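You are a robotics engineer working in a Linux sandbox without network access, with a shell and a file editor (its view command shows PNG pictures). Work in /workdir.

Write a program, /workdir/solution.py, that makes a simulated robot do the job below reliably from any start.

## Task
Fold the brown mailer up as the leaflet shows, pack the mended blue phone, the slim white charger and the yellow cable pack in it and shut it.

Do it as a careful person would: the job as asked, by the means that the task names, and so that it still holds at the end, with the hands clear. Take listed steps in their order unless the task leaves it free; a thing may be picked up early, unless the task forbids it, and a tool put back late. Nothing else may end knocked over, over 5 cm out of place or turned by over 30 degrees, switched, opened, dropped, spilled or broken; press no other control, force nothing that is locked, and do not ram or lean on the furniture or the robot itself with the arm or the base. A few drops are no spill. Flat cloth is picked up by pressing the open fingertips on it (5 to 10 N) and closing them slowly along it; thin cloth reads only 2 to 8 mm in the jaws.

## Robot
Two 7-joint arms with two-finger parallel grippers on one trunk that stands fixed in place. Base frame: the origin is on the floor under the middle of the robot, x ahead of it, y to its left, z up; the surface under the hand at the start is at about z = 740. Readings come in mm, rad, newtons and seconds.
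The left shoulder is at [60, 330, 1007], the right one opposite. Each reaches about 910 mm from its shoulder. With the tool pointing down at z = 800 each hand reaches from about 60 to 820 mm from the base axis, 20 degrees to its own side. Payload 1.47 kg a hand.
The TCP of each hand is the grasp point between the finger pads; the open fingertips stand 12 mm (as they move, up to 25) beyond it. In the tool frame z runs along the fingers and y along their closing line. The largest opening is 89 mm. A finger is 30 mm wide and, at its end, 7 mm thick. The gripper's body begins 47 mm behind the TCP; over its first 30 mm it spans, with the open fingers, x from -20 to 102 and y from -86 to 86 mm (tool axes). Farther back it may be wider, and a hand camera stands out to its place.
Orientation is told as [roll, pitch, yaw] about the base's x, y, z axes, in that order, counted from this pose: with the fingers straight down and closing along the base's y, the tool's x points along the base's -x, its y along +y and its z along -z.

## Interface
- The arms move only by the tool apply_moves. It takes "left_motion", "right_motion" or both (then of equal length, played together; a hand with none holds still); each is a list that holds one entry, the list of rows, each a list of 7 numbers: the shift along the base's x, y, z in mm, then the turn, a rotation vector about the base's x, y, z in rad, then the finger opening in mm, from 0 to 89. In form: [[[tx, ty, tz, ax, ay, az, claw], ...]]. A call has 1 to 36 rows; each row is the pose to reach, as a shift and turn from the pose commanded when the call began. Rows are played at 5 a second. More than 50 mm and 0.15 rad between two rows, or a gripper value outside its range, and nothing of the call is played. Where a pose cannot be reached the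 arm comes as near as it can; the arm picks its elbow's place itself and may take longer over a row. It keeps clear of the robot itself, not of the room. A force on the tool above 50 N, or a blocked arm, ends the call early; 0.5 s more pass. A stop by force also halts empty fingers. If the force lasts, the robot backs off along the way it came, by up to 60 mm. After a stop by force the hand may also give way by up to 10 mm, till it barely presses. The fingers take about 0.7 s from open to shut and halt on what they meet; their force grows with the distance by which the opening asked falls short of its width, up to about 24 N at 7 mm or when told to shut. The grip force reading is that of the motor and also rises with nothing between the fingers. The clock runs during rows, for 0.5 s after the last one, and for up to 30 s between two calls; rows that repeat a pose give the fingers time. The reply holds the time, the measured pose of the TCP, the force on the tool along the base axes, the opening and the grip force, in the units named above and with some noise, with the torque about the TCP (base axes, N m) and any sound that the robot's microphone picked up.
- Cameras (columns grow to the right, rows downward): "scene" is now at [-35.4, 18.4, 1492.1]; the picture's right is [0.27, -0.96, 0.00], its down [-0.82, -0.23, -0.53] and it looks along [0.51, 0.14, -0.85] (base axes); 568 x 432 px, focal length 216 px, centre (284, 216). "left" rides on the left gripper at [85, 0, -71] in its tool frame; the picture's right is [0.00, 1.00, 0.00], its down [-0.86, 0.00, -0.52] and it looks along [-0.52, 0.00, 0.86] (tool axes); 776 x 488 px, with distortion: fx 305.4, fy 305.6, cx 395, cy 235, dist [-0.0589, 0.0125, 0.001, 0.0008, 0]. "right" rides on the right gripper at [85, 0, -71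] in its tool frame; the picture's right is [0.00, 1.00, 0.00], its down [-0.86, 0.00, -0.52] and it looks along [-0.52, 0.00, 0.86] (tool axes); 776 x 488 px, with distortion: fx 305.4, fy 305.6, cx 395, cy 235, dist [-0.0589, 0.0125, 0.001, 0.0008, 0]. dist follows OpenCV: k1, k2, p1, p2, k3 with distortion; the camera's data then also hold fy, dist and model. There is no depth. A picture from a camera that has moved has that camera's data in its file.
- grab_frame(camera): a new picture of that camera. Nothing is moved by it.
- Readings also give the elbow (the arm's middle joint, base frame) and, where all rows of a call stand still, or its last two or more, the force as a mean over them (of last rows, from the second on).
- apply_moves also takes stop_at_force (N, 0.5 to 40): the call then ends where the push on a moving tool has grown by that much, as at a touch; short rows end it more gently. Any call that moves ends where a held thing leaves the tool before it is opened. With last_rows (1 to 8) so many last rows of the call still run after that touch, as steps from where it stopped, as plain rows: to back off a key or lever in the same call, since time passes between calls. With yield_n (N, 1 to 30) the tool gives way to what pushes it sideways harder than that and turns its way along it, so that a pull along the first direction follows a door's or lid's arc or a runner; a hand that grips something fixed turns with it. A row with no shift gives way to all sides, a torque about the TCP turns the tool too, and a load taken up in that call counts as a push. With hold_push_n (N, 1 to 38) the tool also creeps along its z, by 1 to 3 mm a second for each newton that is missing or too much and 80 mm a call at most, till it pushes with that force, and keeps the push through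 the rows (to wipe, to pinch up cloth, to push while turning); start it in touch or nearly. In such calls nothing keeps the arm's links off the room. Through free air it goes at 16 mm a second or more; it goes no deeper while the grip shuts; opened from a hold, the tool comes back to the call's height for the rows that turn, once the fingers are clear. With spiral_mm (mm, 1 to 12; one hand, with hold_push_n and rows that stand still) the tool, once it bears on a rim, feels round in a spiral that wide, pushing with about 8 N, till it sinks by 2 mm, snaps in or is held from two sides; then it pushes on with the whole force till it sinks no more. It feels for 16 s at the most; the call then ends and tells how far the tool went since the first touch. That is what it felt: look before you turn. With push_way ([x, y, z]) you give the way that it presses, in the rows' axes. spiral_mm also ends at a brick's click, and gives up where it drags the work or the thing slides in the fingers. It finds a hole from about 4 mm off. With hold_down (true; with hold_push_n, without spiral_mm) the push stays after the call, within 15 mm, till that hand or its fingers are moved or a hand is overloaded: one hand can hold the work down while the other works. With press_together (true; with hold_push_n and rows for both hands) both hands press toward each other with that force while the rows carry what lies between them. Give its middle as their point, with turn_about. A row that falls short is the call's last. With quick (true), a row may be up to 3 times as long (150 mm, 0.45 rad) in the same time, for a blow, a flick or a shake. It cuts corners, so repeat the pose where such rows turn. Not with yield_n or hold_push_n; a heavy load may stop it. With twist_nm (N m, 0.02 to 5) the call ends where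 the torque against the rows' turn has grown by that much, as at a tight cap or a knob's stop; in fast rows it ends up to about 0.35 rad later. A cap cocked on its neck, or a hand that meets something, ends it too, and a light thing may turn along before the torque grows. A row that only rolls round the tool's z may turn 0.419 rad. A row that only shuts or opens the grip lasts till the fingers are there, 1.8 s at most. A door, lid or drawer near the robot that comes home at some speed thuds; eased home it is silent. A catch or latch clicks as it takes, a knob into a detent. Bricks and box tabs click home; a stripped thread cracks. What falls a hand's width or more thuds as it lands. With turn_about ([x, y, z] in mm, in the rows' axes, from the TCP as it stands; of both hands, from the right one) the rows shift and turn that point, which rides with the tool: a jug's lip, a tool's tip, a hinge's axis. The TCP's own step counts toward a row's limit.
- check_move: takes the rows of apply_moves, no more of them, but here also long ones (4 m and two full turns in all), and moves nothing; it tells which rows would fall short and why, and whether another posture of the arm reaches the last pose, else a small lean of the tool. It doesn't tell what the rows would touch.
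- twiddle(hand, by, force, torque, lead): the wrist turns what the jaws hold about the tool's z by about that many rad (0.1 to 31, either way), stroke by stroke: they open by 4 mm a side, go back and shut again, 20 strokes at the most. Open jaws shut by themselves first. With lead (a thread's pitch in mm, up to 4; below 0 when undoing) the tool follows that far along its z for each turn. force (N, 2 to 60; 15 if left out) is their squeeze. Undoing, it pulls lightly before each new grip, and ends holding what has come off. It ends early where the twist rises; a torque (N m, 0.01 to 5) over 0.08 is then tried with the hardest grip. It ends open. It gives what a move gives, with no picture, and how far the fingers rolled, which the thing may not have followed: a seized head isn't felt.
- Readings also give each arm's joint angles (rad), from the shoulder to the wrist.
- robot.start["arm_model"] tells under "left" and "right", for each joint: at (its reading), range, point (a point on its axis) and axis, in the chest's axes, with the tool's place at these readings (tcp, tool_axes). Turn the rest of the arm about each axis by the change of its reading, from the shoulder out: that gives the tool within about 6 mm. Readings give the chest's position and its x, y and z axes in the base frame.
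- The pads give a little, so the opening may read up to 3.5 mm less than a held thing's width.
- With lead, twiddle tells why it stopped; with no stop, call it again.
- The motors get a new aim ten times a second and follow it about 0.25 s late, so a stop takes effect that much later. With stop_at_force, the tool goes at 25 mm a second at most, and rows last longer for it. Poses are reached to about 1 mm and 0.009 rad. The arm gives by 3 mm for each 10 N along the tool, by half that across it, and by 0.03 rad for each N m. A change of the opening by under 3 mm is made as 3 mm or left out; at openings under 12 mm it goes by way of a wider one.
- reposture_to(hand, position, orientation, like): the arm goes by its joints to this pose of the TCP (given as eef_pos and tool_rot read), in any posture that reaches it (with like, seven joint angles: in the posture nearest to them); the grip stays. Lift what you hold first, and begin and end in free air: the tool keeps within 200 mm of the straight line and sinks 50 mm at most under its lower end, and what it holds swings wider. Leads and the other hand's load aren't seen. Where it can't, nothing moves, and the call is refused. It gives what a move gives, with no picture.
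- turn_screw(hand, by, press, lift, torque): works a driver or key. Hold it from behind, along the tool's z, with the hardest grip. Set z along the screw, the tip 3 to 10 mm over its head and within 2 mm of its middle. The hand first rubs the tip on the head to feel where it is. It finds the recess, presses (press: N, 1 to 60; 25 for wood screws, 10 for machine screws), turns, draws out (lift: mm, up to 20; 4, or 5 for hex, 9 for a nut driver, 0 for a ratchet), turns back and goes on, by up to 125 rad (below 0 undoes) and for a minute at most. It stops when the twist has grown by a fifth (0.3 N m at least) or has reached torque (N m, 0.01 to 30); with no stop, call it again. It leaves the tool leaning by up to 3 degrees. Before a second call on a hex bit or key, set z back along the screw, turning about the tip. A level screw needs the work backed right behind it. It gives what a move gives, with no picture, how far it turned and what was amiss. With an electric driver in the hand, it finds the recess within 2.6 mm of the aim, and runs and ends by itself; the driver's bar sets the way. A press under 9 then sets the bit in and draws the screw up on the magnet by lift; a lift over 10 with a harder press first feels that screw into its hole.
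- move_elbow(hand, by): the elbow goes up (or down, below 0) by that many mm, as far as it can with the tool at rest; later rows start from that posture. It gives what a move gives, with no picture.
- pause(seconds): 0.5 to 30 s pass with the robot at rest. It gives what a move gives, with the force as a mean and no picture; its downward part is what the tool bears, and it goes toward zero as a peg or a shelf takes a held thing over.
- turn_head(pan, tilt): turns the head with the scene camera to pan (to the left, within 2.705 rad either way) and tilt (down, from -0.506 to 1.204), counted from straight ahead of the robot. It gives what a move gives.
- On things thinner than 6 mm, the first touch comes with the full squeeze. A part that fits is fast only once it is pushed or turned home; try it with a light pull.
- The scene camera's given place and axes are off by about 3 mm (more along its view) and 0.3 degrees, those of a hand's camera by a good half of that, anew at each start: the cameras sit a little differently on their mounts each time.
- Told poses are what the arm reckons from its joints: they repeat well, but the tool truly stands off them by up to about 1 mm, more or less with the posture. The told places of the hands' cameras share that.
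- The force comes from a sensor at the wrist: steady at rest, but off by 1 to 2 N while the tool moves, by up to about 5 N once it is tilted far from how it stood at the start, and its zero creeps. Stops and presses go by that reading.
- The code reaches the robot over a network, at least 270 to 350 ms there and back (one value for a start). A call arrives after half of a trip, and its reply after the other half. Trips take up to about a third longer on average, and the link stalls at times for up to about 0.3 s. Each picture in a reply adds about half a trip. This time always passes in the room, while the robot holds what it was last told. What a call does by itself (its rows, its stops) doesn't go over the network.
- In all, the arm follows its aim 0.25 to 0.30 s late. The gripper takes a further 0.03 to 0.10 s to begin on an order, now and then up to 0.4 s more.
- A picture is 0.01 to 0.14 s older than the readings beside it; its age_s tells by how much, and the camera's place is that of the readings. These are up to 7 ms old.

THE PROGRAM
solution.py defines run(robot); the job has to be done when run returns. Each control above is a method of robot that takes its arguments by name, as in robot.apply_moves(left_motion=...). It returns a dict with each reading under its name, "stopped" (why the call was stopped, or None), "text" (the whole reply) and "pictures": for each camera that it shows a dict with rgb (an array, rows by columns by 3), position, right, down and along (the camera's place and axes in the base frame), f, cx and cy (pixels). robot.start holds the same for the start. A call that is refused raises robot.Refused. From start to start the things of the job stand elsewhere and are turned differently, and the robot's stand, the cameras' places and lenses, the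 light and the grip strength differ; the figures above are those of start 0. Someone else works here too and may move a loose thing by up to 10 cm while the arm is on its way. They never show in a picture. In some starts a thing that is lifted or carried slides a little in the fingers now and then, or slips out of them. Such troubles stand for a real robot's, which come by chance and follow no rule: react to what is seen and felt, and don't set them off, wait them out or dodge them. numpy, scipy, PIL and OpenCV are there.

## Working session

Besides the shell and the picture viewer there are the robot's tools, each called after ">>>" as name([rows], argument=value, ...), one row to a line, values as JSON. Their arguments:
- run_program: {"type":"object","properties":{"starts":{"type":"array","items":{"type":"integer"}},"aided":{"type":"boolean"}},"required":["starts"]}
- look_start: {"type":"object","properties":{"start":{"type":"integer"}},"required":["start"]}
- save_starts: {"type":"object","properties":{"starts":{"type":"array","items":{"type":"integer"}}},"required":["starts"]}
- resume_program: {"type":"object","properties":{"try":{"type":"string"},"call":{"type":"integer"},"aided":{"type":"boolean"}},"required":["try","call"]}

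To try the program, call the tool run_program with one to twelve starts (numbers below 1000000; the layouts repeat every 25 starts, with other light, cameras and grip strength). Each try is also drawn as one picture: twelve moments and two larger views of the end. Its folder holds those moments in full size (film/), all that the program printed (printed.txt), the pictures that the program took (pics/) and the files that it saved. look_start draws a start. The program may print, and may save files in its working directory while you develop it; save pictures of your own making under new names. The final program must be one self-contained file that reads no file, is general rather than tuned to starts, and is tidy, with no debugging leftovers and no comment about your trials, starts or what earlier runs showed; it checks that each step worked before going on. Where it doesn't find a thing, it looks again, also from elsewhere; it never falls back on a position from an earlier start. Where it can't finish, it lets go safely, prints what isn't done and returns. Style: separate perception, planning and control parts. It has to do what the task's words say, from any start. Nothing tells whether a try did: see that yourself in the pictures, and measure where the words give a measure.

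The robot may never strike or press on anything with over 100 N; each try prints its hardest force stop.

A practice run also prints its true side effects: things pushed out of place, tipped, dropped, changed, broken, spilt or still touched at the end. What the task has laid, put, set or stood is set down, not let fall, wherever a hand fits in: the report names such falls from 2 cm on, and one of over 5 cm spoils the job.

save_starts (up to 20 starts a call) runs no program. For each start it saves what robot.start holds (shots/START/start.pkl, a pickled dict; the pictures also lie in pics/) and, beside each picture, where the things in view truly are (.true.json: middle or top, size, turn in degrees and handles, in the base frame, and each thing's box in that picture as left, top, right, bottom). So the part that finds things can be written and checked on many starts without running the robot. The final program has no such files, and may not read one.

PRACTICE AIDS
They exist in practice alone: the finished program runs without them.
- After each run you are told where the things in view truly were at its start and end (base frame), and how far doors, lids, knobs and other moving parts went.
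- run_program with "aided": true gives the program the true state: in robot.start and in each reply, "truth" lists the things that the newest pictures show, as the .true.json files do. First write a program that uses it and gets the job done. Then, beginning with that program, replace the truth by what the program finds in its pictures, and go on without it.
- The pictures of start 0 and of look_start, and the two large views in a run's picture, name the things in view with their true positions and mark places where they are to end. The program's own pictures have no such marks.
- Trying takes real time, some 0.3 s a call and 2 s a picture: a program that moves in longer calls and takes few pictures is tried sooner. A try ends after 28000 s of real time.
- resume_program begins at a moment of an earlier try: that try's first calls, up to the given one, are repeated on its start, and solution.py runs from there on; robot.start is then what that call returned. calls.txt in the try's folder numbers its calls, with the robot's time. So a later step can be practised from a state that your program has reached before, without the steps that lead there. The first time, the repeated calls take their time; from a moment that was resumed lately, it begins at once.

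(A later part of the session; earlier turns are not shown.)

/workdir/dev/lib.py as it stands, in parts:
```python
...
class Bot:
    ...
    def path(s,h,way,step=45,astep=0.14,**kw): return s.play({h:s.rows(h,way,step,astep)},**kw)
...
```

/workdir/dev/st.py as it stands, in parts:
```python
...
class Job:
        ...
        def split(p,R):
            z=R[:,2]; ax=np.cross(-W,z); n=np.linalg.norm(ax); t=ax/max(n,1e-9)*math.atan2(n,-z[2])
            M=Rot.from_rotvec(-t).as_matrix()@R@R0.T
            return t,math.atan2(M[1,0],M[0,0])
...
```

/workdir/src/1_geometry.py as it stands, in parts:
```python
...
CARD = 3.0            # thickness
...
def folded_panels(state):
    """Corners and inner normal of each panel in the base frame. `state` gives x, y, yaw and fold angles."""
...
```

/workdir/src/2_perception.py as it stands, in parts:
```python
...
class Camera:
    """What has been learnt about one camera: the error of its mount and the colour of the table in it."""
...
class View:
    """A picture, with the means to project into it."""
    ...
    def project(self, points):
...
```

```bash
cd /workdir; sed -n 216,460p runs/063_start0/log.txt | cut -c1-150 | grep -v "go_freely"
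```

```text
OBS  214 err [-0.6 -0.3  0.1] share 0.84 lid=0(1)
#215 569s reposture<enter<hold r -30,-176,260 F 0,1,-0 g32  q[ 0.8 -0.1  0.   2.1  0.1  1.   2.7]
#216 571s enter<hold<roll_side r -1,-41,32 F 0,1,1 g0  
OBS  217 err [-1.9 -0.  -0.4] share 0.73 lid=-0(1)
#218 575s touch<pin<hold r -1,-42,6 F 0,1,0 g0  
#219 578s pin<hold<roll_side r -1,-43,5 F 0,1,29 g0  
#220 580s push<pin<hold r -1,-43,5 F -0,0,31 g0  
OBS  221 err [-0.9 -0.1 -0.2] share 0.79 lid=-0(1)
OBS  222 err [-0.7 -0.1 -0.2] share 0.79 low=0(1) lid=0(1)
#223 585s reposture<enter<raise_side l -30,179,260 F -0,-1,0 g0  q[-0.2 -0.   0.1  1.9  0.1  1.3  2.6]
#224 587s enter<raise_side<roll_side l -0,223,102 F 0,-1,0 g50  
#225 588s pry<raise_side<roll_side l -0,222,16 F -0,-1,0 g50  
#226 591s touch<pry<raise_side l 0,222,2 F -0,-0,0 g50  
#227 592s pry<raise_side<roll_side l 1,223,1 F -2,-1,4 g50  
#228 594s pry<raise_side<roll_side l 1,219,2 F 1,2,4 g51  
#229 596s follow<pry<raise_side l 1,212,2 F 1,7,2 g52  
#230 599s follow<pry<raise_side l 1,209,21 F 1,7,1 g52 lwt=8 liw=8 
#231 601s follow<pry<raise_side l 1,199,40 F -0,6,2 g52 lwt=20 liw=16 
#232 604s follow<pry<raise_side l 1,184,56 F -0,4,4 g52 lwt=23 liw=32 
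#233 605s pry<raise_side<roll_side l 0,206,61 F -0,-1,0 g50 lwt=6 liw=10 
#234 607s lift<raise_side<roll_side l 0,211,10 F -0,-0,0 g50  
#235 610s follow<lift<raise_side l 0,208,10 F 1,4,1 g51  
#236 612s follow<lift<raise_side l 0,198,31 F 1,3,1 g51 lwt=16 liw=23 
#237 614s follow<lift<raise_side l 0,182,47 F -1,3,2 g51 lwt=24 liw=34 
#238 617s raise_side<roll_side<logged l -0,186,34 F -1,-3,0 g3 low=10 lwt=17 liw=26 
#239 619s raise_side<roll_side<logged l -0,178,55 F 1,-1,-2 g3 low=30 lwt=11 liw=14 
#240 622s raise_side<roll_side<logged l -0,149,83 F -1,1,-2 g3 low=59 lwt=3 liw=2 
#241 625s raise_side<roll_side<logged l 0,109,95 F 0,2,1 g3 low=85 
#243 633s raise_side<roll_side<logged l -1,199,129 F -1,-0,0 g40 lwt=6 liw=9 
#244 639s roll_side<logged l 1,99,79 F -1,3,4 g0 low=90 lwt=24 liw=24 
#245 644s roll_side<logged l 1,95,66 F 2,-0,20 g0 low=88 lwt=98 liw=15 q[ 0.   0.2  0.1  2.2 -0.   0.7  2.9]
#246 649s roll_side<logged l 0,210,130 F -1,-1,0 g0 lwt=54 liw=13 
#247 657s latch<roll_side<logged l 1,88,23 F -0,-0,3 g34 low=90 lwt=100 liw=50 q[ 0.1  0.3  0.1  2.3 -0.   0.6  2.9]
#248 660s latch<roll_side<logged l -1,100,26 F -1,-3,-8 g10 lwt=71 liw=109 
#249 663s latch<roll_side<logged l -0,100,23 F -2,-1,17 g9  
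#250 665s latch<roll_side<logged l -0,100,23 F -0,-0,21 g10 lwt=75 liw=105 
#251 667s latch<roll_side<logged l -0,100,22 F -1,-0,28 g10 lwt=81 liw=99 heard: click, click 
#252 670s latch<roll_side<logged l -1,100,22 F 0,-0,-6 g10  
#253 672s set_gap<latch<roll_side l -1,100,22 F 0,-1,0 g30  
#254 674s latch<roll_side<logged l 0,190,152 F -0,-1,-0 g30  
#256 679s reposture<to_lookout<observe l -30,180,259 F 0,-0,0 g30  q[ 0.  -0.  -0.1  1.9  0.   1.3  1.1]
OBS  257 err [-0.8 -0.4 -0.4] share 0.79 low=90(90) lid=2(1)
== pack the charger (call 257)
#258 682s unpin<release<pack r -2,-43,18 F -0,0,-0 g0  
#259 684s release<pack<logged r -2,-60,111 F 0,1,0 g0  
#262 688s locate<pack<logged r -30,-176,260 F 0,1,0 g0  
#263 693s reposture<locate<pack r 124,-252,158 F -0,-0,-0 g0  q[ 0.6  0.1 -0.1  2.1  0.   1.  -1. ]
#264 694s locate<pack<logged r 124,-252,170 F -0,-0,-0 g89  
ITEM  265 charger [ 0. -4.] 1 true [491.0, -106.0, 754.0] 0
#266 697s pick<pack<logged r 125,-256,54 F -0,-0,-0 g72  
ITEM  267 charger [ 0. -6.] 1 true [491.0, -106.0, 754.0] 0
#268 698s pick<pack<logged r 126,-258,37 F -1,0,-0 g72  
#269 703s touch<pick<pack r 126,-257,6 F -0,-0,0 g72  
#270 704s pick<pack<logged r 126,-257,12 F -0,-0,0 g72  
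#271 706s set_gap<pick<pack r 126,-257,7 F -0,-0,-0 g50  
#272 707s carry<pick<pack r 126,-258,97 F -0,-0,-1 g50  
OBS  273 err [-1.  -0.8  0.3] share 0.92 lid=2(1)
#274 711s carry<put<pack r -25,-199,98 F -0,0,-0 g50  
OBS  275 err [-0.6 -0.8 -0.1] share 0.91 lid=2(1)
#276 714s carry<put<pack r -8,-27,81 F -0,-0,-0 g50  
#277 721s carry<set_down<put r -0,-27,4 F -0,0,0 g50  
#278 723s set_gap<set_down<put r -0,-27,6 F -0,-0,0 g59  
#279 724s set_down<put<pack r -0,-27,30 F -0,-0,-0 g59  
#280 726s put<pack<logged r -15,-27,150 F -0,-0,0 g59  
ITEM  281 charger [ 2.8 -0.6] -0 true [465.0, 152.0, 751.0] 0
#282 728s put<pack<logged r -30,-200,170 F -0,0,0 g89  
== pack the cable pack (call 282)
#283 729s locate<pack<logged r -30,-200,178 F -0,-0,0 g89  
#284 731s reposture<locate<pack r 43,-280,169 F -0,-0,-0 g89  q[ 0.6 -0.1  0.   2.3  0.   1.  -0.9]
#285 732s locate<pack<logged r 42,-280,170 F -0,-0,-0 g89  
ITEM  286 cable pack [ 0.4 -3.8] 1 true [406.0, -95.0, 754.0] 0
#287 734s pick<pack<logged r 41,-280,54 F -0,-0,0 g62  
ITEM  288 cable pack [ 0.4 -5.8] -0 true [406.0, -95.0, 754.0] 0
#289 736s pick<pack<logged r 43,-281,36 F -0,0,-0 g62  
#290 740s touch<pick<pack r 43,-281,6 F -0,-0,1 g62  
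#291 741s pick<pack<logged r 43,-282,12 F -0,-0,-0 g62  
#292 743s set_gap<pick<pack r 43,-282,8 F -0,-0,-0 g40  
#293 745s carry<pick<pack r 42,-282,98 F -0,-0,-1 g40  
OBS  294 err [-0.9 -1.4  0.2] share 0.91 lid=2(1)
#295 748s carry<put<pack r -21,-199,97 F -0,-0,-1 g40  
OBS  296 err [-0.7 -1.  -0.2] share 0.95 lid=2(1)
#297 752s carry<put<pack r -4,37,81 F -0,-0,-1 g40  
#298 759s carry<set_down<put r 5,38,5 F -0,0,0 g40  the right forearm leant on something, up to 8 N 
#299 761s set_gap<set_down<put r 4,37,6 F -0,-0,0 g48  
#300 762s set_down<put<pack r 4,37,31 F -0,-0,-1 g48  @482,176,-23.7 
#301 764s put<pack<logged r -11,37,150 F -1,-0,-0 g48  
ITEM  302 cable pack [ 2.1 -1.7] 1 true [495.0, 210.0, 751.0] 0
#303 767s put<pack<logged r -30,-199,170 F -1,-0,-0 g89  
== pack the phone (call 303)
#304 768s locate<pack<logged r -30,-200,179 F -0,-1,-0 g89  
#305 770s reposture<locate<pack r 215,-225,169 F -0,-0,-0 g89  q[ 0.4  0.4 -0.   1.7  0.   1.1 -1.1]
#306 771s locate<pack<logged r 214,-225,170 F -1,-0,-0 g89  
ITEM BAD 307 phone None None true [585.0, -119.0, 754.0] 0
#308 773s pick<pack<logged r 214,-225,55 F -0,-0,0 g76  
ITEM BAD 309 phone None None true [585.0, -119.0, 754.0] 0
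#310 775s pick<pack<logged r 214,-226,37 F -0,-0,0 g76  
#311 780s touch<pick<pack r 214,-226,6 F -0,-1,0 g76  
#312 781s pick<pack<logged r 214,-226,11 F -0,-0,0 g76  
#313 783s set_gap<pick<pack r 214,-226,7 F -1,-0,-0 g54  
#314 784s carry<pick<pack r 214,-226,97 F -1,-0,-2 g54  
OBS  315 err [-0.5 -1.5  0.3] share 0.93 lid=1(0)
#316 787s carry<put<pack r -37,-201,96 F -0,-0,-2 g54  
OBS  317 err [-0.6 -1.4 -0. ] share 0.94 lid=1(0)
#318 790s carry<put<pack r -19,-0,81 F -0,-0,-1 g54  
#319 796s carry<set_down<put r -12,0,21 F -1,-0,0 g54  
#320 799s set_gap<set_down<put r -12,-0,24 F -1,1,-0 g63  
#321 800s set_down<put<pack r -12,-1,48 F -0,-0,-1 g63 lid=-2 @484,175,-23.5 
#322 802s put<pack<logged r -27,-1,149 F -0,-0,-1 g63  
ITEM BAD 323 phone None None true [472.0, 178.0, 768.0] 1
#324 804s put<pack<logged r -30,-200,170 F -0,-0,-0 g89  
== fold the right wing (call 324)
#326 809s reposture<to_lookout<observe r -30,-180,273 F -0,0,-0 g89  q[ 0.6 -0.   0.2  1.9  0.   1.3 -1.9]
OBS  327 err [ 0.3 -0.4  0.2] share 0.80 rlw=-6(1)
#329 812s reposture<enter<hold l -30,172,261 F -1,-0,-0 g30  q[-0.1  0.1 -0.1  1.7  0.3  1.5  0.9]
#330 814s enter<hold<fold_wing l -30,113,90 F -1,0,1 g0  
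OBS  331 err [ 0.3 -0.  -0.1] share 0.83 lid=0(-2)
#332 819s touch<pin<hold l -29,112,65 F -0,0,0 g0  
#333 821s pin<hold<fold_wing l -29,111,64 F -0,1,23 g0  
#334 822s push<pin<hold l -29,111,64 F -1,0,25 g0  
OBS  335 err [ 0.6 -0.3  0.3] share 0.84 rlw=-2(1)
#336 830s reposture<enter<fold_wing r -30,-170,277 F 2,4,-0 g89  q[ 0.9 -0.4 -0.   2.6  1.4  0.3  2.7]
#337 838s enter<fold_wing<logged r 21,-70,123 F 1,2,-1 g0 rlw=134 
#338 840s enter<fold_wing<logged r 40,-58,122 F 0,3,-1 g0 lid=-3 rlw=163 liw=98 
#340 847s fold_wing<logged r 17,-194,119 F 2,4,-0 g0 rlw=93 
#342 851s reposture<to_lookout<observe r -30,-180,260 F -0,-0,-0 g0  q[0.8 0.  0.  1.9 0.  1.3 2.7]
OBS  343 err [ 1.  -0.1  0.1] share 0.82 rlw=103(93)
== fold the left wing (call 343)
#344 854s unpin<release<hold l -31,111,75 F -1,-0,-0 g0  
#345 855s release<hold<fold_wing l -35,132,120 F -0,-0,0 g0  
#347 858s reposture<to_lookout<observe l -30,180,260 F -0,0,-1 g0  q[ 0.  -0.  -0.1  1.9 -0.   1.3  1.1]
OBS  348 err [-0.4 -0.4 -1. ] share 0.81 llw=-0(1)
#349 861s reposture<enter<hold r -30,-171,262 F 1,1,0 g0  q[ 0.8 -0.2 -0.   2.2  0.2  0.8  2.7]
#350 863s enter<hold<fold_wing r -30,-111,91 F 1,1,0 g0  
OBS  351 err [-1.  -1.  -0.5] share 0.88 lid=-1(-1)
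#352 867s touch<pin<hold r -30,-111,65 F 1,1,1 g0  
#353 869s pin<hold<fold_wing r -30,-110,64 F 0,1,22 g0  
#354 871s push<pin<hold r -30,-110,64 F 1,0,26 g0  
OBS  355 err [-1.4 -0.7 -0.7] share 0.87 llw=0(1)
#356 874s reposture<enter<fold_wing l -30,160,271 F -2,-0,0 g0  q[-0.4  0.5  0.   1.4  0.6  2.   2.4]
#357 882s enter<fold_wing<logged l 22,70,123 F -2,2,-0 g0 llw=138 @484,176,-23.0 
#358 884s enter<fold_wing<logged l 41,58,122 F -3,1,0 g0 lid=-3 llw=166 
#360 892s fold_wing<logged l 18,194,119 F -2,-0,-0 g0 llw=95 
#362 896s reposture<to_lookout<observe l -29,180,260 F -0,-0,0 g0  q[-0.2 -0.   0.1  1.9  0.   1.3  1.1]
OBS BAD 363 err [-1.8  0.8 -0.7] share 0.90 llw=30(95)
== fold the tuck flap (call 363)
OBS  364 err [-1.2  0.6 -0.2] share 0.71 tf=-4(1)
#365 900s reposture<enter<fold_flap l -31,163,267 F -1,-0,-0 g0  q[-0.4  0.4  0.   1.5  0.5  1.9  0.9]
#366 902s enter<fold_flap<logged l 65,39,226 F -1,0,0 g70  
#367 904s set_gap<fold_flap<logged l 66,35,223 F -1,0,2 g3 tf=-4 
#368 911s fold_flap<logged l 33,35,207 F -2,0,1 g3 lid=1 rwt=82 tf=55 
#369 913s set_gap<fold_flap<logged l 34,35,207 F -2,1,-1 g30 tf=49 
#370 915s fold_flap<logged l -7,84,235 F -1,1,-0 g30  
#372 919s reposture<to_lookout<observe l -30,180,259 F -0,-0,-0 g30  q[-0.2 -0.   0.1  1.9  0.   1.3  1.1]
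OBS BAD 373 err [-2.4 -1.  -0.1] share 0.96 tf=30(49)
== shut the lid (call 373)
OBS  374 err [-2.2  0.5 -1.1] share 0.78 lid=1(1)
#375 922s reposture<enter<shut_lid l -38,180,262 F -2,-1,0 g30  q[-0.   0.2  0.   1.5 -0.1  1.7  1.2]
#376 930s enter<shut_lid<logged l -42,0,125 F -0,-0,0 g66 lid=51 tf=53 
#377 935s enter<shut_lid<logged l -38,-0,91 F 3,-0,3 g73 lid=64 tf=103 
#378 938s unpin<release<shut_lid r -28,-114,76 F 0,1,-0 g0  
#379 939s release<shut_lid<logged r -35,-133,119 F 0,2,-0 g0  
#381 947s shut_lid<logged l -42,0,68 F -0,-0,1 g0 lid=89 tf=91 
#382 950s push<shut_lid<logged l -41,0,64 F -4,1,9 g0 lid=92 tf=88 
#384 954s unpin<shut_lid<logged l -41,0,75 F -1,0,-1 g0  
#385 955s shut_lid<logged l -43,1,149 F -1,0,-1 g0  
OBS  388 err [-1.7 -0.2  0. ] share 0.78 lid=82(92)
TROUBLE shut the lid the lid stands at 82 degrees
== shut the lid (call 388)
OBS  389 err [-1.2  0.1 -0. ] share 0.83 lid=86(92)
#390 966s reposture<enter<hold r -29,-172,261 F 0,1,-0 g0  q[ 0.8 -0.2  0.   2.2  0.2  0.8  2.6]
#391 968s enter<hold<shut_lid r -30,-112,90 F 1,2,0 g0  
OBS  392 err [-0.7 -0.1 -0. ] share 0.87 lid=91(92)
#393 972s touch<pin<hold r -31,-112,65 F 0,1,1 g0  
#394 974s pin<hold<shut_lid r -31,-111,64 F 0,1,23 g0  
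#395 976s push<pin<hold r -31,-111,64 F -0,-1,26 g0  
OBS BAD 396 err [-0.2 -0.   0.1] share 0.83 lid=107(92)
#397 978s reposture<enter<shut_lid l -38,180,262 F -1,-1,-0 g0  q[ 0.1  0.2 -0.   1.6 -0.1  1.7  1.2]
#398 986s enter<shut_lid<logged l -35,0,115 F -0,0,-0 g66  
#399 991s enter<shut_lid<logged l -41,0,88 F -0,0,-0 g72  
#400 993s unpin<release<shut_lid r -31,-112,76 F 0,1,0 g0  
#401 995s release<shut_lid<logged r -35,-132,120 F 0,1,-0 g0  
#403 1003s shut_lid<logged l -42,0,68 F -0,-0,-0 g0  
#404 1006s push<shut_lid<logged l -41,0,64 F -5,-0,9 g0  
#406 1010s unpin<shut_lid<logged l -42,-0,75 F -0,-0,-1 g0  
#407 1011s shut_lid<logged l -43,-0,149 F -0,-0,-1 g0  
OBS  410 err [-0.4 -0.7  0.3] share 0.79 lid=82(92)
TROUBLE shut the lid the lid stands at 82 degrees
== shut the lid (call 410)
OBS  411 err [ 0.8 -1.2  0.6] share 0.82 lid=103(92)
#412 1022s reposture<enter<hold r -30,-171,262 F 0,2,0 g0  q[ 0.7 -0.2  0.   2.2  0.2  0.8  2.6]
#413 1024s enter<hold<shut_lid r -30,-112,90 F 1,2,0 g0  
OBS BAD 414 err [ 0.4 -1.4  0.6] share 0.82 lid=104(92)
#415 1028s touch<pin<hold r -28,-113,64 F 1,2,0 g0  
#416 1030s pin<hold<shut_lid r -28,-113,63 F 0,1,23 g0  
#417 1032s push<pin<hold r -28,-113,63 F -0,0,25 g0  
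OBS  418 err [-0.7 -0.1  0.3] share 0.86 lid=84(92)
#419 1034s reposture<enter<shut_lid l -38,180,261 F -0,-0,-0 g0  q[ 0.1  0.2 -0.1  1.6 -0.1  1.7  1.2]
#420 1042s enter<shut_lid<logged l -31,-0,111 F 0,-0,-0 g62  
#421 1047s enter<shut_lid<logged l -40,0,88 F -0,-0,-1 g72  
#422 1049s unpin<release<shut_lid r -28,-114,74 F 1,1,0 g0  
#423 1050s release<shut_lid<logged r -35,-132,120 F 1,2,0 g0  
#425 1058s shut_lid<logged l -42,-0,68 F -0,-0,-0 g0  
#426 1061s push<shut_lid<logged l -41,0,64 F -6,-0,11 g0  
#428 1065s unpin<shut_lid<logged l -42,-0,76 F -0,-0,-1 g0  
#429 1067s shut_lid<logged l -42,-0,150 F -1,-0,-1 g0  
OBS  432 err [-0.9 -0.4  0.2] share 0.81 lid=82(92)
TROUBLE shut the lid the lid stands at 82 degrees
== shut the lid (call 432)
OBS  433 err [-0.9 -0.4  0.3] share 0.80 lid=82(92)
#434 1077s reposture<enter<hold r -29,-171,262 F 0,1,-0 g0  q[ 0.7 -0.2  0.   2.2  0.2  0.8  2.6]
#435 1079s enter<hold<shut_lid r -30,-111,90 F 0,2,0 g0  
OBS  436 err [-0.6 -0.1  0.3] share 0.79 lid=82(92)
#437 1083s touch<pin<hold r -30,-112,65 F 0,1,0 g0  
#438 1085s pin<hold<shut_lid r -30,-111,64 F 0,1,22 g0  
#439 1087s push<pin<hold r -30,-111,64 F -1,0,26 g0  
OBS  440 err [-0.7 -0.8  0.4] share 0.84 lid=82(92)
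#441 1090s reposture<enter<shut_lid l -38,180,261 F -1,-1,-1 g0  q[ 0.   0.2  0.   1.6 -0.1  1.7  1.2]
#442 1098s enter<shut_lid<logged l -30,0,110 F -0,-0,-1 g62  
#443 1103s enter<shut_lid<logged l -41,-0,88 F -0,0,-1 g72  
#444 1106s unpin<release<shut_lid r -30,-111,76 F 0,1,-0 g0  
#445 1107s release<shut_lid<logged r -35,-133,120 F 0,1,-0 g0  
#447 1115s shut_lid<logged l -42,-0,68 F -0,-0,-1 g0  
#448 1118s push<shut_lid<logged l -41,0,64 F -5,0,10 g0  
#450 1122s unpin<shut_lid<logged l -42,-0,75 F -0,-0,-1 g0  
#451 1124s shut_lid<logged l -43,0,151 F -1,-1,-0 g0  
OBS  454 err [-0.6 -0.2  0.3] share 0.80 lid=82(92)
TROUBLE shut the lid the lid stands at 82 degrees
END 1131.7 bw=91 lid=92 rbe=90 lbe=90 row=90 low=90 fw=90 riw=97 rlw=93 llw=95 rwt=82 rfe=90 lwt=82 liw=98 lfe=90 tf=88
```

```bash
cd /workdir; cat dev/mont.py dev/rect.py; ls runs/063_start0/pics/*.png | xargs -n1 basename | tr '\n' ' '; grep -c grab_frame runs/063_start0/calls.txt; sed -n 1,14p runs/063_start0/calls.txt | cut -c1-150; cat runs/063_start0/pics/004_right.json
```

```text
import sys
from PIL import Image
out=sys.argv[1]; cols=int(sys.argv[2]); sc=float(sys.argv[3]); fs=sys.argv[4:]
ims=[]
for f in fs:
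    im=Image.open(f).convert('RGB')
    if f.endswith('_left.png') or f.endswith('_right.png'): im=im.rotate(180)
    ims.append(im.resize((int(im.width*sc),int(im.height*sc)),Image.LANCZOS))
w=max(i.width for i in ims);h=max(i.height for i in ims)
W=Image.new('RGB',(w*cols,h*((len(ims)+cols-1)//cols)))
from PIL import ImageDraw
for i,im in enumerate(ims):
    ImageDraw.Draw(im).text((3,3),fs[i].split('/')[-1],fill=(255,255,0))
    W.paste(im,((i%cols)*w,(i//cols)*h))
W.save(out)
import cv2,json,numpy as np
def load(p):
    c=json.load(open(p+'.json')); c['rgb']=cv2.imread(p+'.png')[:,:,::-1].copy(); return c
def proj(c,P):
    d=np.asarray(P,float)-np.array(c['position'])
    z=d@np.array(c['along']); x=d@np.array(c['right'])/z; y=d@np.array(c['down'])/z
    if c.get('dist') is not None:
        k1,k2,p1,p2,k3=c['dist']; r2=x*x+y*y; k=1+k1*r2+k2*r2*r2+k3*r2**3
        x,y=x*k+2*p1*x*y+p2*(r2+2*x*x), y*k+p1*(r2+2*y*y)+2*p2*x*y
    return np.stack([c['f']*x+c['cx'],c.get('fy',c['f'])*y+c['cy']],-1)
def rect(c,o,a,u0,u1,v0,v1,z,s):
    U,V=np.meshgrid(np.arange(u1,u0,-1/s),np.arange(v1,v0,-1/s),indexing='ij')
    P=np.stack([o[0]+U*np.cos(a)-V*np.sin(a),o[1]+U*np.sin(a)+V*np.cos(a),np.full_like(U,z)],-1)
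    m=proj(c,P).astype(np.float32)
    return cv2.remap(c['rgb'],m[...,0],m[...,1],cv2.INTER_CUBIC)
000_left.png 000_right.png 000_scene.png 004_right.png 007_right.png 011_left.png 014_left.png 016_left.png 017_left.png 021_left.png 026_left.png 056_left.png 061_left.png 065_left.png 070_left.png 083_left.png 087_left.png 092_right.png 100_left.png 102_left.png 107_left.png 112_left.png 134_left.png 138_left.png 142_left.png 146_left.png 155_left.png 156_left.png 169_left.png 174_right.png 178_right.png 182_right.png 195_right.png 196_right.png 203_right.png 241_right.png 245_left.png 248_left.png 258_left.png 259_left.png 262_left.png 266_left.png 267_left.png 305_left.png 314_right.png 316_right.png 322_left.png 324_left.png 330_right.png 336_right.png 338_right.png 344_left.png 346_left.png 352_right.png 358_right.png 360_right.png 366_left.png 368_left.png 374_right.png 378_right.png 383_right.png 387_right.png 395_right.png 401_left.png 404_left.png 408_left.png 416_left.png 417_left.png 427_left.png 428_left.png 443_left.png 444_left.png 447_left.png 451_left.png 466_left.png 467_left.png 470_left.png 474_left.png 489_left.png 490_left.png 493_left.png 497_left.png 512_left.png 80
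1 5.1 s reposture_to
2 7.1 s apply_moves
3 7.5 s grab_frame
4 10.4 s reposture_to
5 10.7 s grab_frame
6 17.5 s reposture_to
7 19.6 s apply_moves
8 19.9 s grab_frame
9 24.2 s reposture_to
10 24.5 s grab_frame
11 27.3 s reposture_to
12 27.8 s grab_frame
13 29.1 s grab_frame
14 32.3 s reposture_to
{"position": [391.8, 174.8, 1095.0], "right": [0.9503, -0.3116, 0.001], "down": [-0.2668, -0.8122, 0.5187], "along": [-0.1608, -0.4932, -0.8549], "f": 305.4, "cx": 395.0, "cy": 235.0, "fy": 305.6, "dist": [-0.0589, 0.0125, 0.001, 0.0008, 0], "model": "radial", "age_s": 0.104}
```

```bash
cd /workdir; cat > dev/ob.py <<'EOF'
import glob,pickle,json,re,sys,os
exec(''.join(open(f).read() for f in sorted(glob.glob('/workdir/src/*.py'))))
np.set_printoptions(suppress=True, precision=1, linewidth=250)
SHORT = {'front wall':'fw','back wall':'bw','left front ear':'lfe','right front ear':'rfe','left back ear':'lbe','right back ear':'rbe','left wall':'low','left rim':'lwt','left inner wall':'liw','right wall':'row','right rim':'rwt','right inner wall':'riw','lid':'lid','left wing':'llw','right wing':'rlw','flap':'tf'}
def load(p):
    c=json.load(open(p+'.json')); c['rgb']=cv2.imread(p+'.png')[:,:,::-1].copy(); return c
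class Run:
    def __init__(s,name):
        s.d=d='/workdir/runs/'+name; s.name=name
        calls=[int(l.split()[0]) for l in open(d+'/calls.txt') if 'grab_frame' in l]
        files=sorted((f[:-4] for f in glob.glob(d+'/pics/*.png') if not os.path.basename(f).startswith('000_')),key=lambda f:int(os.path.basename(f).split('_')[0]))
        s.file=dict(zip(calls[-len(files):],files))
        s.obs=pickle.load(open(d+'/obs.pkl','rb')) if os.path.exists(d+'/obs.pkl') else []
        s.cams={}
        for n in ('scene','left','right'):
            s.cams[n]=c=Camera()
            if s.obs: c.mount,c.grey=s.obs[-1]['mounts'][n].copy(),s.obs[-1]['grey'][n]
    def view(s,call):
        f=s.file[call]; return View(load(f),s.cams[f.split('_')[-1]])
    def rgb(s,call): return load(s.file[call])['rgb']
    def ob(s,call): return [o for o in s.obs if o['pics'][-1]==call][0]
def draw(rgb,view,state,col=(0,255,0),sc=1):
    for corners,n in folded_panels(state):
        face=corners+n*np.sign((view.position-corners[0])@n)*CARD/2
        ring=np.concatenate([face+(np.roll(face,-1,0)-face)*t for t in (0,.25,.5,.75)],1).reshape(-1,3)
        cv2.polylines(rgb,[np.int32((view.project(ring)*sc+(sc-1)/2)*8)],True,col,1,cv2.LINE_AA,3)
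    return rgb
def sheet(ims,cols,out,rot=True):
    h=max(i.shape[0] for i in ims); w=max(i.shape[1] for i in ims); S=np.zeros((h*math.ceil(len(ims)/cols),w*cols,3),np.uint8)
    for k,i in enumerate(ims):
        i=i[::-1,::-1] if rot else i
        S[k//cols*h:k//cols*h+i.shape[0],k%cols*w:k%cols*w+i.shape[1]]=i
    cv2.imwrite(out,S[:,:,::-1])
EOF
cat > /tmp/a.py <<'EOF'
from ob import *
r=Run('063_start0')
sheet([r.rgb(c) for c in (3,307,309,323)],2,'/tmp/a.png')
EOF
PYTHONPATH=dev python3 /tmp/a.py
```

```text
Traceback (most recent call last):
  File "/tmp/a.py", line 1, in <module>
    from ob import *
  File "/workdir/dev/ob.py", line 2, in <module>
    exec(''.join(open(f).read() for f in sorted(glob.glob('/workdir/src/*.py'))))
    ~~~~^^^^^^^^^^^^^^^^^^^^^^^^^^^^^^^^^^^^^^^^^^^^^^^^^^^^^^^^^^^^^^^^^^^^^^^^^
  File "<string>", line 12, in <module>
ModuleNotFoundError: No module named 'cv2'
```

View /tmp/a.png

```text
The path /tmp/a.png does not exist. Please provide a valid path.
```

```bash
cd /workdir; echo $PYTHONPATH; printf '#!/bin/bash\ncd /workdir; PYTHONPATH=/workdir/dev:$PYTHONPATH exec python3 "$@"\n' > py; chmod +x py; ./py /tmp/a.py
```

```text
(no output)
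```

View /tmp/a.png

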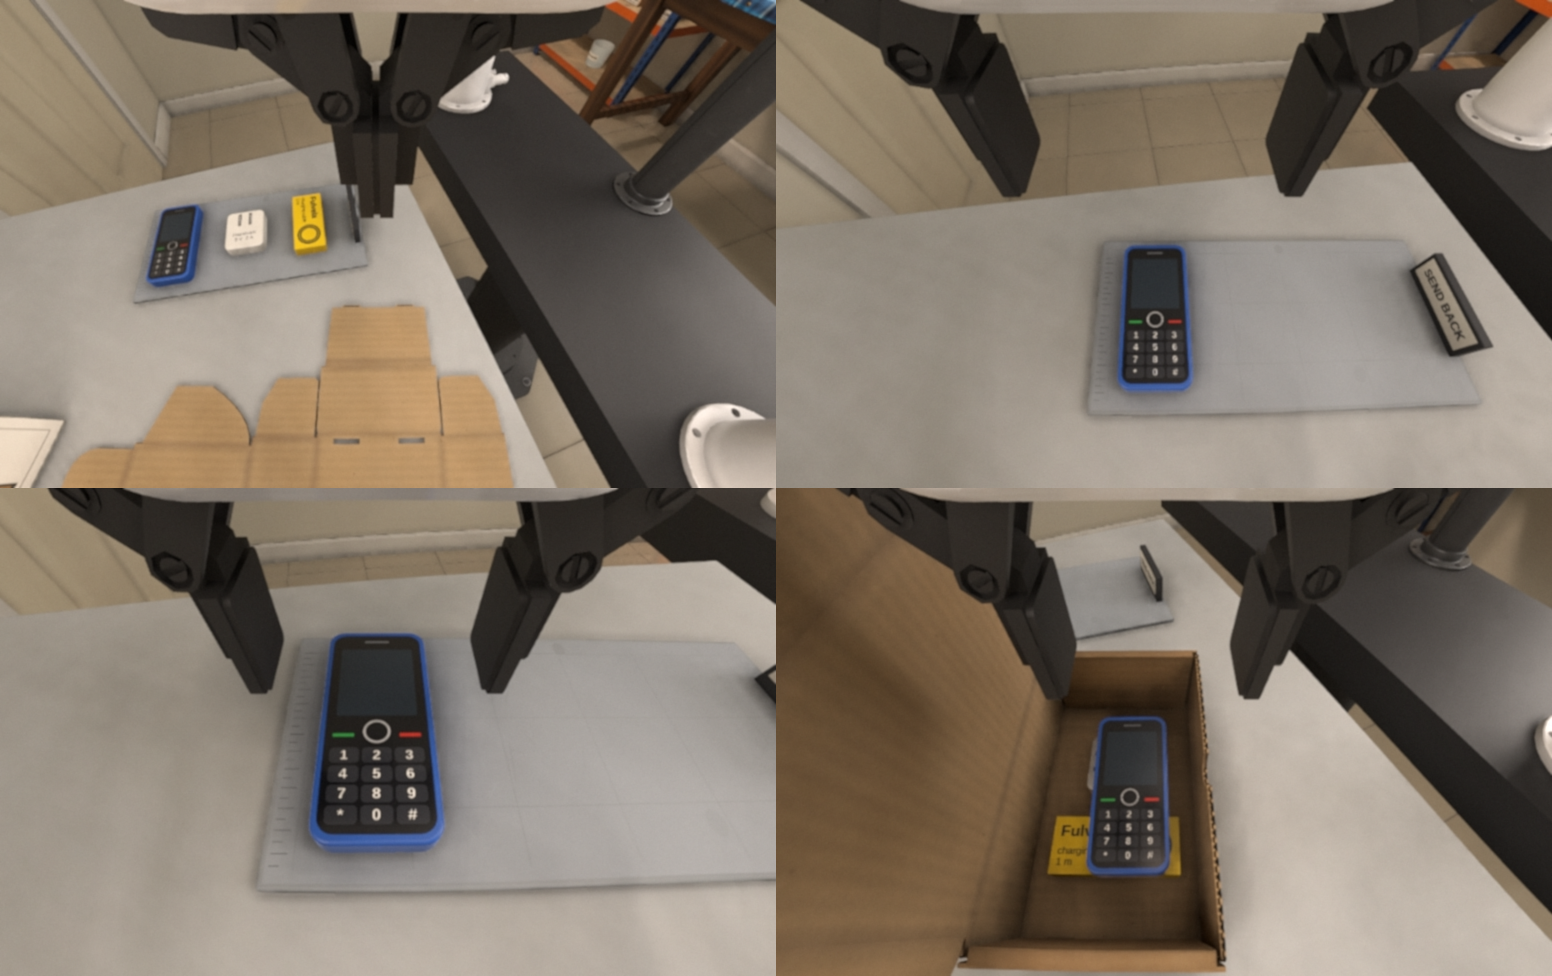

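```bash
cd /workdir; cat > /tmp/a.py <<'EOF'
from ob import *
r=Run('063_start0')
ims=[]
for c in (343,363,373,388):
    o=r.ob(c); ims.append(draw(r.rgb(c),r.view(c),o['true']))
    print(c,{SHORT[k]:round(v) for k,v in o['state'].items() if k in SHORT})
    print(c,{SHORT[k]:round(v) for k,v in o['true'].items() if k in SHORT})
sheet(ims,2,'/tmp/a.png')
EOF
./py /tmp/a.py
```

```text
343 {'fw': 88, 'bw': 88, 'lid': 0, 'tf': 0, 'lfe': 90, 'lbe': 90, 'low': 90, 'lwt': 82, 'liw': 98, 'llw': 0, 'rfe': 90, 'rbe': 90, 'row': 90, 'rwt': 82, 'riw': 98, 'rlw': -2}
343 {'fw': 89, 'bw': 89, 'lfe': 90, 'rfe': 90, 'lbe': 90, 'rbe': 90, 'low': 90, 'lwt': 82, 'liw': 98, 'row': 90, 'rwt': 81, 'riw': 98, 'lid': -1, 'llw': 1, 'rlw': 93, 'tf': 1}
363 {'fw': 88, 'bw': 88, 'lid': -1, 'tf': 0, 'lfe': 90, 'lbe': 90, 'low': 90, 'lwt': 82, 'liw': 98, 'llw': 0, 'rfe': 90, 'rbe': 90, 'row': 90, 'rwt': 82, 'riw': 98, 'rlw': 103}
363 {'fw': 90, 'bw': 89, 'lfe': 90, 'rfe': 90, 'lbe': 90, 'rbe': 90, 'low': 90, 'lwt': 82, 'liw': 98, 'row': 90, 'rwt': 82, 'riw': 98, 'lid': -1, 'llw': 95, 'rlw': 93, 'tf': 1}
373 {'fw': 90, 'bw': 89, 'lid': -1, 'tf': -4, 'lfe': 90, 'lbe': 90, 'low': 90, 'lwt': 82, 'liw': 98, 'llw': 95, 'rfe': 90, 'rbe': 90, 'row': 90, 'rwt': 82, 'riw': 98, 'rlw': 93}
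373 {'fw': 90, 'bw': 90, 'lfe': 90, 'rfe': 90, 'lbe': 90, 'rbe': 90, 'low': 90, 'lwt': 82, 'liw': 98, 'row': 90, 'rwt': 82, 'riw': 98, 'lid': 1, 'llw': 95, 'rlw': 93, 'tf': 49}
388 {'fw': 90, 'bw': 90, 'lid': 91, 'tf': 90, 'lfe': 90, 'lbe': 90, 'low': 90, 'lwt': 82, 'liw': 98, 'llw': 95, 'rfe': 90, 'rbe': 90, 'row': 90, 'rwt': 82, 'riw': 98, 'rlw': 93}
388 {'fw': 89, 'bw': 91, 'lfe': 90, 'rfe': 90, 'lbe': 90, 'rbe': 90, 'low': 90, 'lwt': 82, 'liw': 98, 'row': 90, 'rwt': 82, 'riw': 97, 'lid': 92, 'llw': 95, 'rlw': 93, 'tf': 88}
```

View /tmp/a.png

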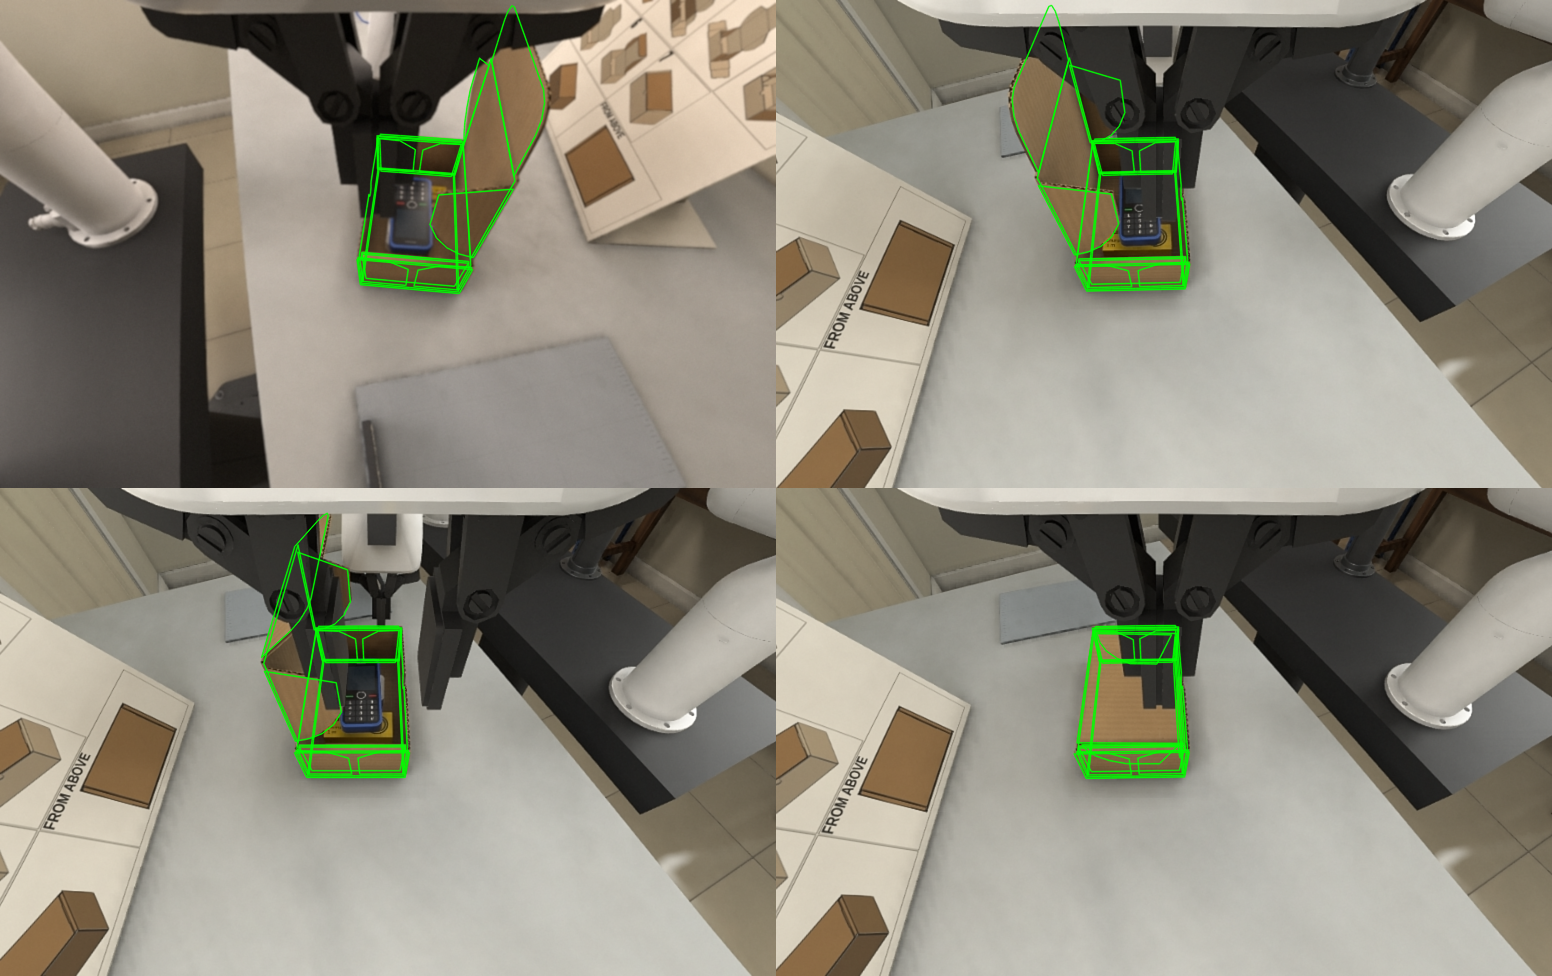

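```bash
cd /workdir; grep -E "^(CAL|ITEM)" runs/063_start7/log.txt | head -4; grep -E "^OBS" runs/063_start7/log.txt | cut -c1-70 | head -48 | paste - - ; sed -n '/== pack the charger/,/== fold the right wing/p' runs/063_start7/log.txt | cut -c1-200 | grep -E "==|q\[|TROUB|reach|lean|put"
```

```text
ITEM  12 charger [ 0.2 -6.7] 0 true [490.0, -260.0, 754.0] 0
ITEM  12 cable pack [ 1.2 -2.7] 0 true [575.0, -260.0, 754.0] 0
ITEM BAD 12 phone None None true [395.0, -260.0, 754.0] 0
CAL [[0.25, 0.8, -1.8, -0.13, 0.0, -0.04], [1.93, 0.64, -3.86, -0.11, 0.32, -0.03]] err [ 0.8  1.2 -0.1] [3, 5, 8, 10, 12]
OBS  13 err [ 0.   2.1 -0.1] share 0.96 bw=0(-0)	OBS  16 err [ 0.   2.1 -0.1] share 0.95 lid=0(-0)
OBS  20 err [-0.   2.2 -0.1] share 0.96 bw=0(-0)	OBS  41 err [0.3 2.5 0.2] share 0.86 bw=47(46)
OBS  45 err [ 0.7  2.5 -0.4] share 0.95 bw=46(46)	OBS  48 err [ 0.7  2.6 -0.2] share 0.94 lid=0(1)
OBS  52 err [ 0.8  2.4 -0.2] share 0.93 bw=46(46)	OBS  60 err [ 0.5  1.8 -0.1] share 0.83 bw=88(87)
OBS  64 err [ 0.4  1.7 -0.4] share 0.85 lid=0(2)	OBS  68 err [ 0.9 -0.2 -0.4] share 0.83 lid=-1(2)
OBS  75 err [-0.4  2.7 -0.2] share 0.84 lid=-3(1)	OBS  76 err [-0.5  2.6 -0.2] share 0.84 fw=-1(0)
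OBS  80 err [-0.4  2.5 -0.1] share 0.74 lid=-3(1)	OBS  84 err [-0.   2.2 -0. ] share 0.65 fw=-1(0)
OBS  102 err [0.8 3.1 0.2] share 0.68 fw=46(49)	OBS  106 err [0.7 2.7 0.1] share 0.80 fw=46(49)
OBS  109 err [-0.2  2.1  0.2] share 0.80 lid=-6(1)	OBS  113 err [-0.5  2.   0.2] share 0.77 fw=47(49)
OBS  120 err [0.  1.8 0. ] share 0.74 fw=85(88)	OBS  121 err [0.1 1.9 0.1] share 0.78 lid=-5(1)
OBS  132 err [ 0.1  1.7 -0. ] share 0.81 lid=-2(1)	OBS  137 err [-0.5  0.8 -0.3] share 0.80 lid=-4(1)
OBS  140 err [-0.1  0.1  0.1] share 0.76 lid=-4(1)	OBS  144 err [-0.2  0.2  0.1] share 0.72 lid=-4(1)
OBS  155 err [-0.4 -0.3 -0. ] share 0.82 lid=-2(1)	OBS  156 err [-0.4 -0.4 -0.1] share 0.82 lid=-2(1)
OBS  162 err [-0.7 -0.2 -0. ] share 0.81 lid=0(1) row=0(0)	OBS  198 err [-0.5  0.3 -0. ] share 0.72 lid=-1(1) row=90(90)
OBS  202 err [-2.5  2.4 -0.9] share 0.97 lid=-1(1)	OBS  205 err [-2.   2.3 -0.5] share 0.96 lid=-1(1)
OBS  214 err [-1.8  1.4 -0.3] share 0.81 lid=-1(1)	OBS  215 err [-1.7  1.4 -0.2] share 0.80 lid=-1(1)
OBS  218 err [-1.3  1.5 -0.1] share 0.73 lid=-1(1)	OBS  222 err [-1.3  1.6 -0.1] share 0.74 lid=-1(1)
OBS  223 err [-1.3  1.6 -0.1] share 0.75 low=0(0) lid=-1(1)	OBS  259 err [-1.5  1.4 -0.4] share 0.71 low=90(90) lid=1(1)
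OBS  275 err [-1.5  2.8  0.5] share 0.91 lid=1(1)	OBS  277 err [-1.   2.7  0.1] share 0.93 lid=1(1)
OBS  296 err [-1.4  2.5  0.6] share 0.89 lid=1(1)	OBS  298 err [-1.2  2.5  0. ] share 0.97 lid=1(1)
OBS  303 err [-1.4  2.3 -0.3] share 0.83 lid=2(1)	OBS  305 err [-1.2  3.2  0.1] share 0.92 lid=1(1)
OBS  324 err [-1.   2.9  0.1] share 0.91 lid=1(1)	OBS  326 err [-1.   2.3 -0. ] share 0.94 lid=1(1)
OBS  336 err [ 0.1  0.7 -0.5] share 0.75 rlw=-6(1)	OBS  340 err [-0.3  0.4 -0.3] share 0.82 lid=-0(-2)
OBS  344 err [0.5 0.5 0.3] share 0.84 rlw=-0(1)	OBS  352 err [-0.6 -1.1  0.2] share 0.80 rlw=103(93)
== pack the charger (call 259)
#265 707s reposture<locate<pack r 187,-402,157 F -0,-0,0 g0  q[ 0.2 -0.1 -0.   2.2  0.   1.  -1.4]
#276 725s carry<put<pack r -25,-200,97 F -0,-0,-0 g50  
#278 728s carry<put<pack r -7,-27,81 F -1,-0,0 g50  
#279 735s carry<set_down<put r 0,-27,4 F -0,-1,1 g50  
#280 737s set_gap<set_down<put r 0,-27,6 F -1,-0,0 g59  
#281 738s set_down<put<pack r -0,-27,31 F -0,-1,0 g59  
#282 740s put<pack<logged r -15,-28,149 F -1,-1,0 g59  
#284 743s put<pack<logged r -30,-199,170 F -1,-0,0 g89  
== pack the cable pack (call 284)
#286 745s reposture<locate<pack r 263,-367,169 F -0,-1,0 g89  q[ 0.1  0.2  0.   1.9  0.   1.  -1.4]
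#297 762s carry<put<pack r -21,-200,97 F -0,-1,-0 g39  
#299 766s carry<put<pack r -4,37,81 F -0,-0,0 g39  
#300 773s carry<set_down<put r 4,38,8 F -1,-0,0 g39  the right forearm leant on something, up to 14 N 
#301 775s set_gap<set_down<put r 4,38,10 F -1,-1,0 g48  the right forearm leant on something, up to 4 N 
TROUBLE pack the cable pack the right hand did not get there: out of reach
#302 777s withdraw<back_off r 4,36,70 F -0,-1,0 g48  the right forearm leant on something, up to 5 N 
== pack the cable pack (call 302)
#304 780s carry<put<pack r -21,-200,98 F -1,-0,0 g48  
#306 784s carry<put<pack r -4,37,81 F -1,-0,0 g48  
#307 789s carry<set_down<put r 4,37,11 F -0,-1,1 g48  
#308 791s set_gap<set_down<put r 4,38,12 F -1,-1,0 g57  @483,177,-24.0 
#309 792s set_down<put<pack r 4,37,36 F -0,-0,0 g57  
#310 794s put<pack<logged r -11,38,151 F -1,-1,2 g49  
#312 797s put<pack<logged r -31,-200,168 F -1,-0,0 g89  
== pack the phone (call 312)
#314 801s reposture<locate<pack r 98,-436,170 F -1,-1,-0 g89  q[ 0.2 -0.4 -0.   2.6 -0.   1.  -1.4]
#325 818s carry<put<pack r -38,-200,97 F -1,-1,-1 g54  
#327 821s carry<put<pack r -20,0,81 F -1,-0,-1 g54  
#328 827s carry<set_down<put r -12,-0,21 F -1,-0,0 g54  
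#329 829s set_gap<set_down<put r -12,-0,22 F -1,-1,-0 g63  
#330 830s set_down<put<pack r -12,0,48 F -1,-1,0 g63 lid=-2 
#331 832s put<pack<logged r -27,0,151 F -1,-1,0 g63  
#333 835s put<pack<logged r -30,-199,170 F -1,-1,0 g89  
== fold the right wing (call 333)
```

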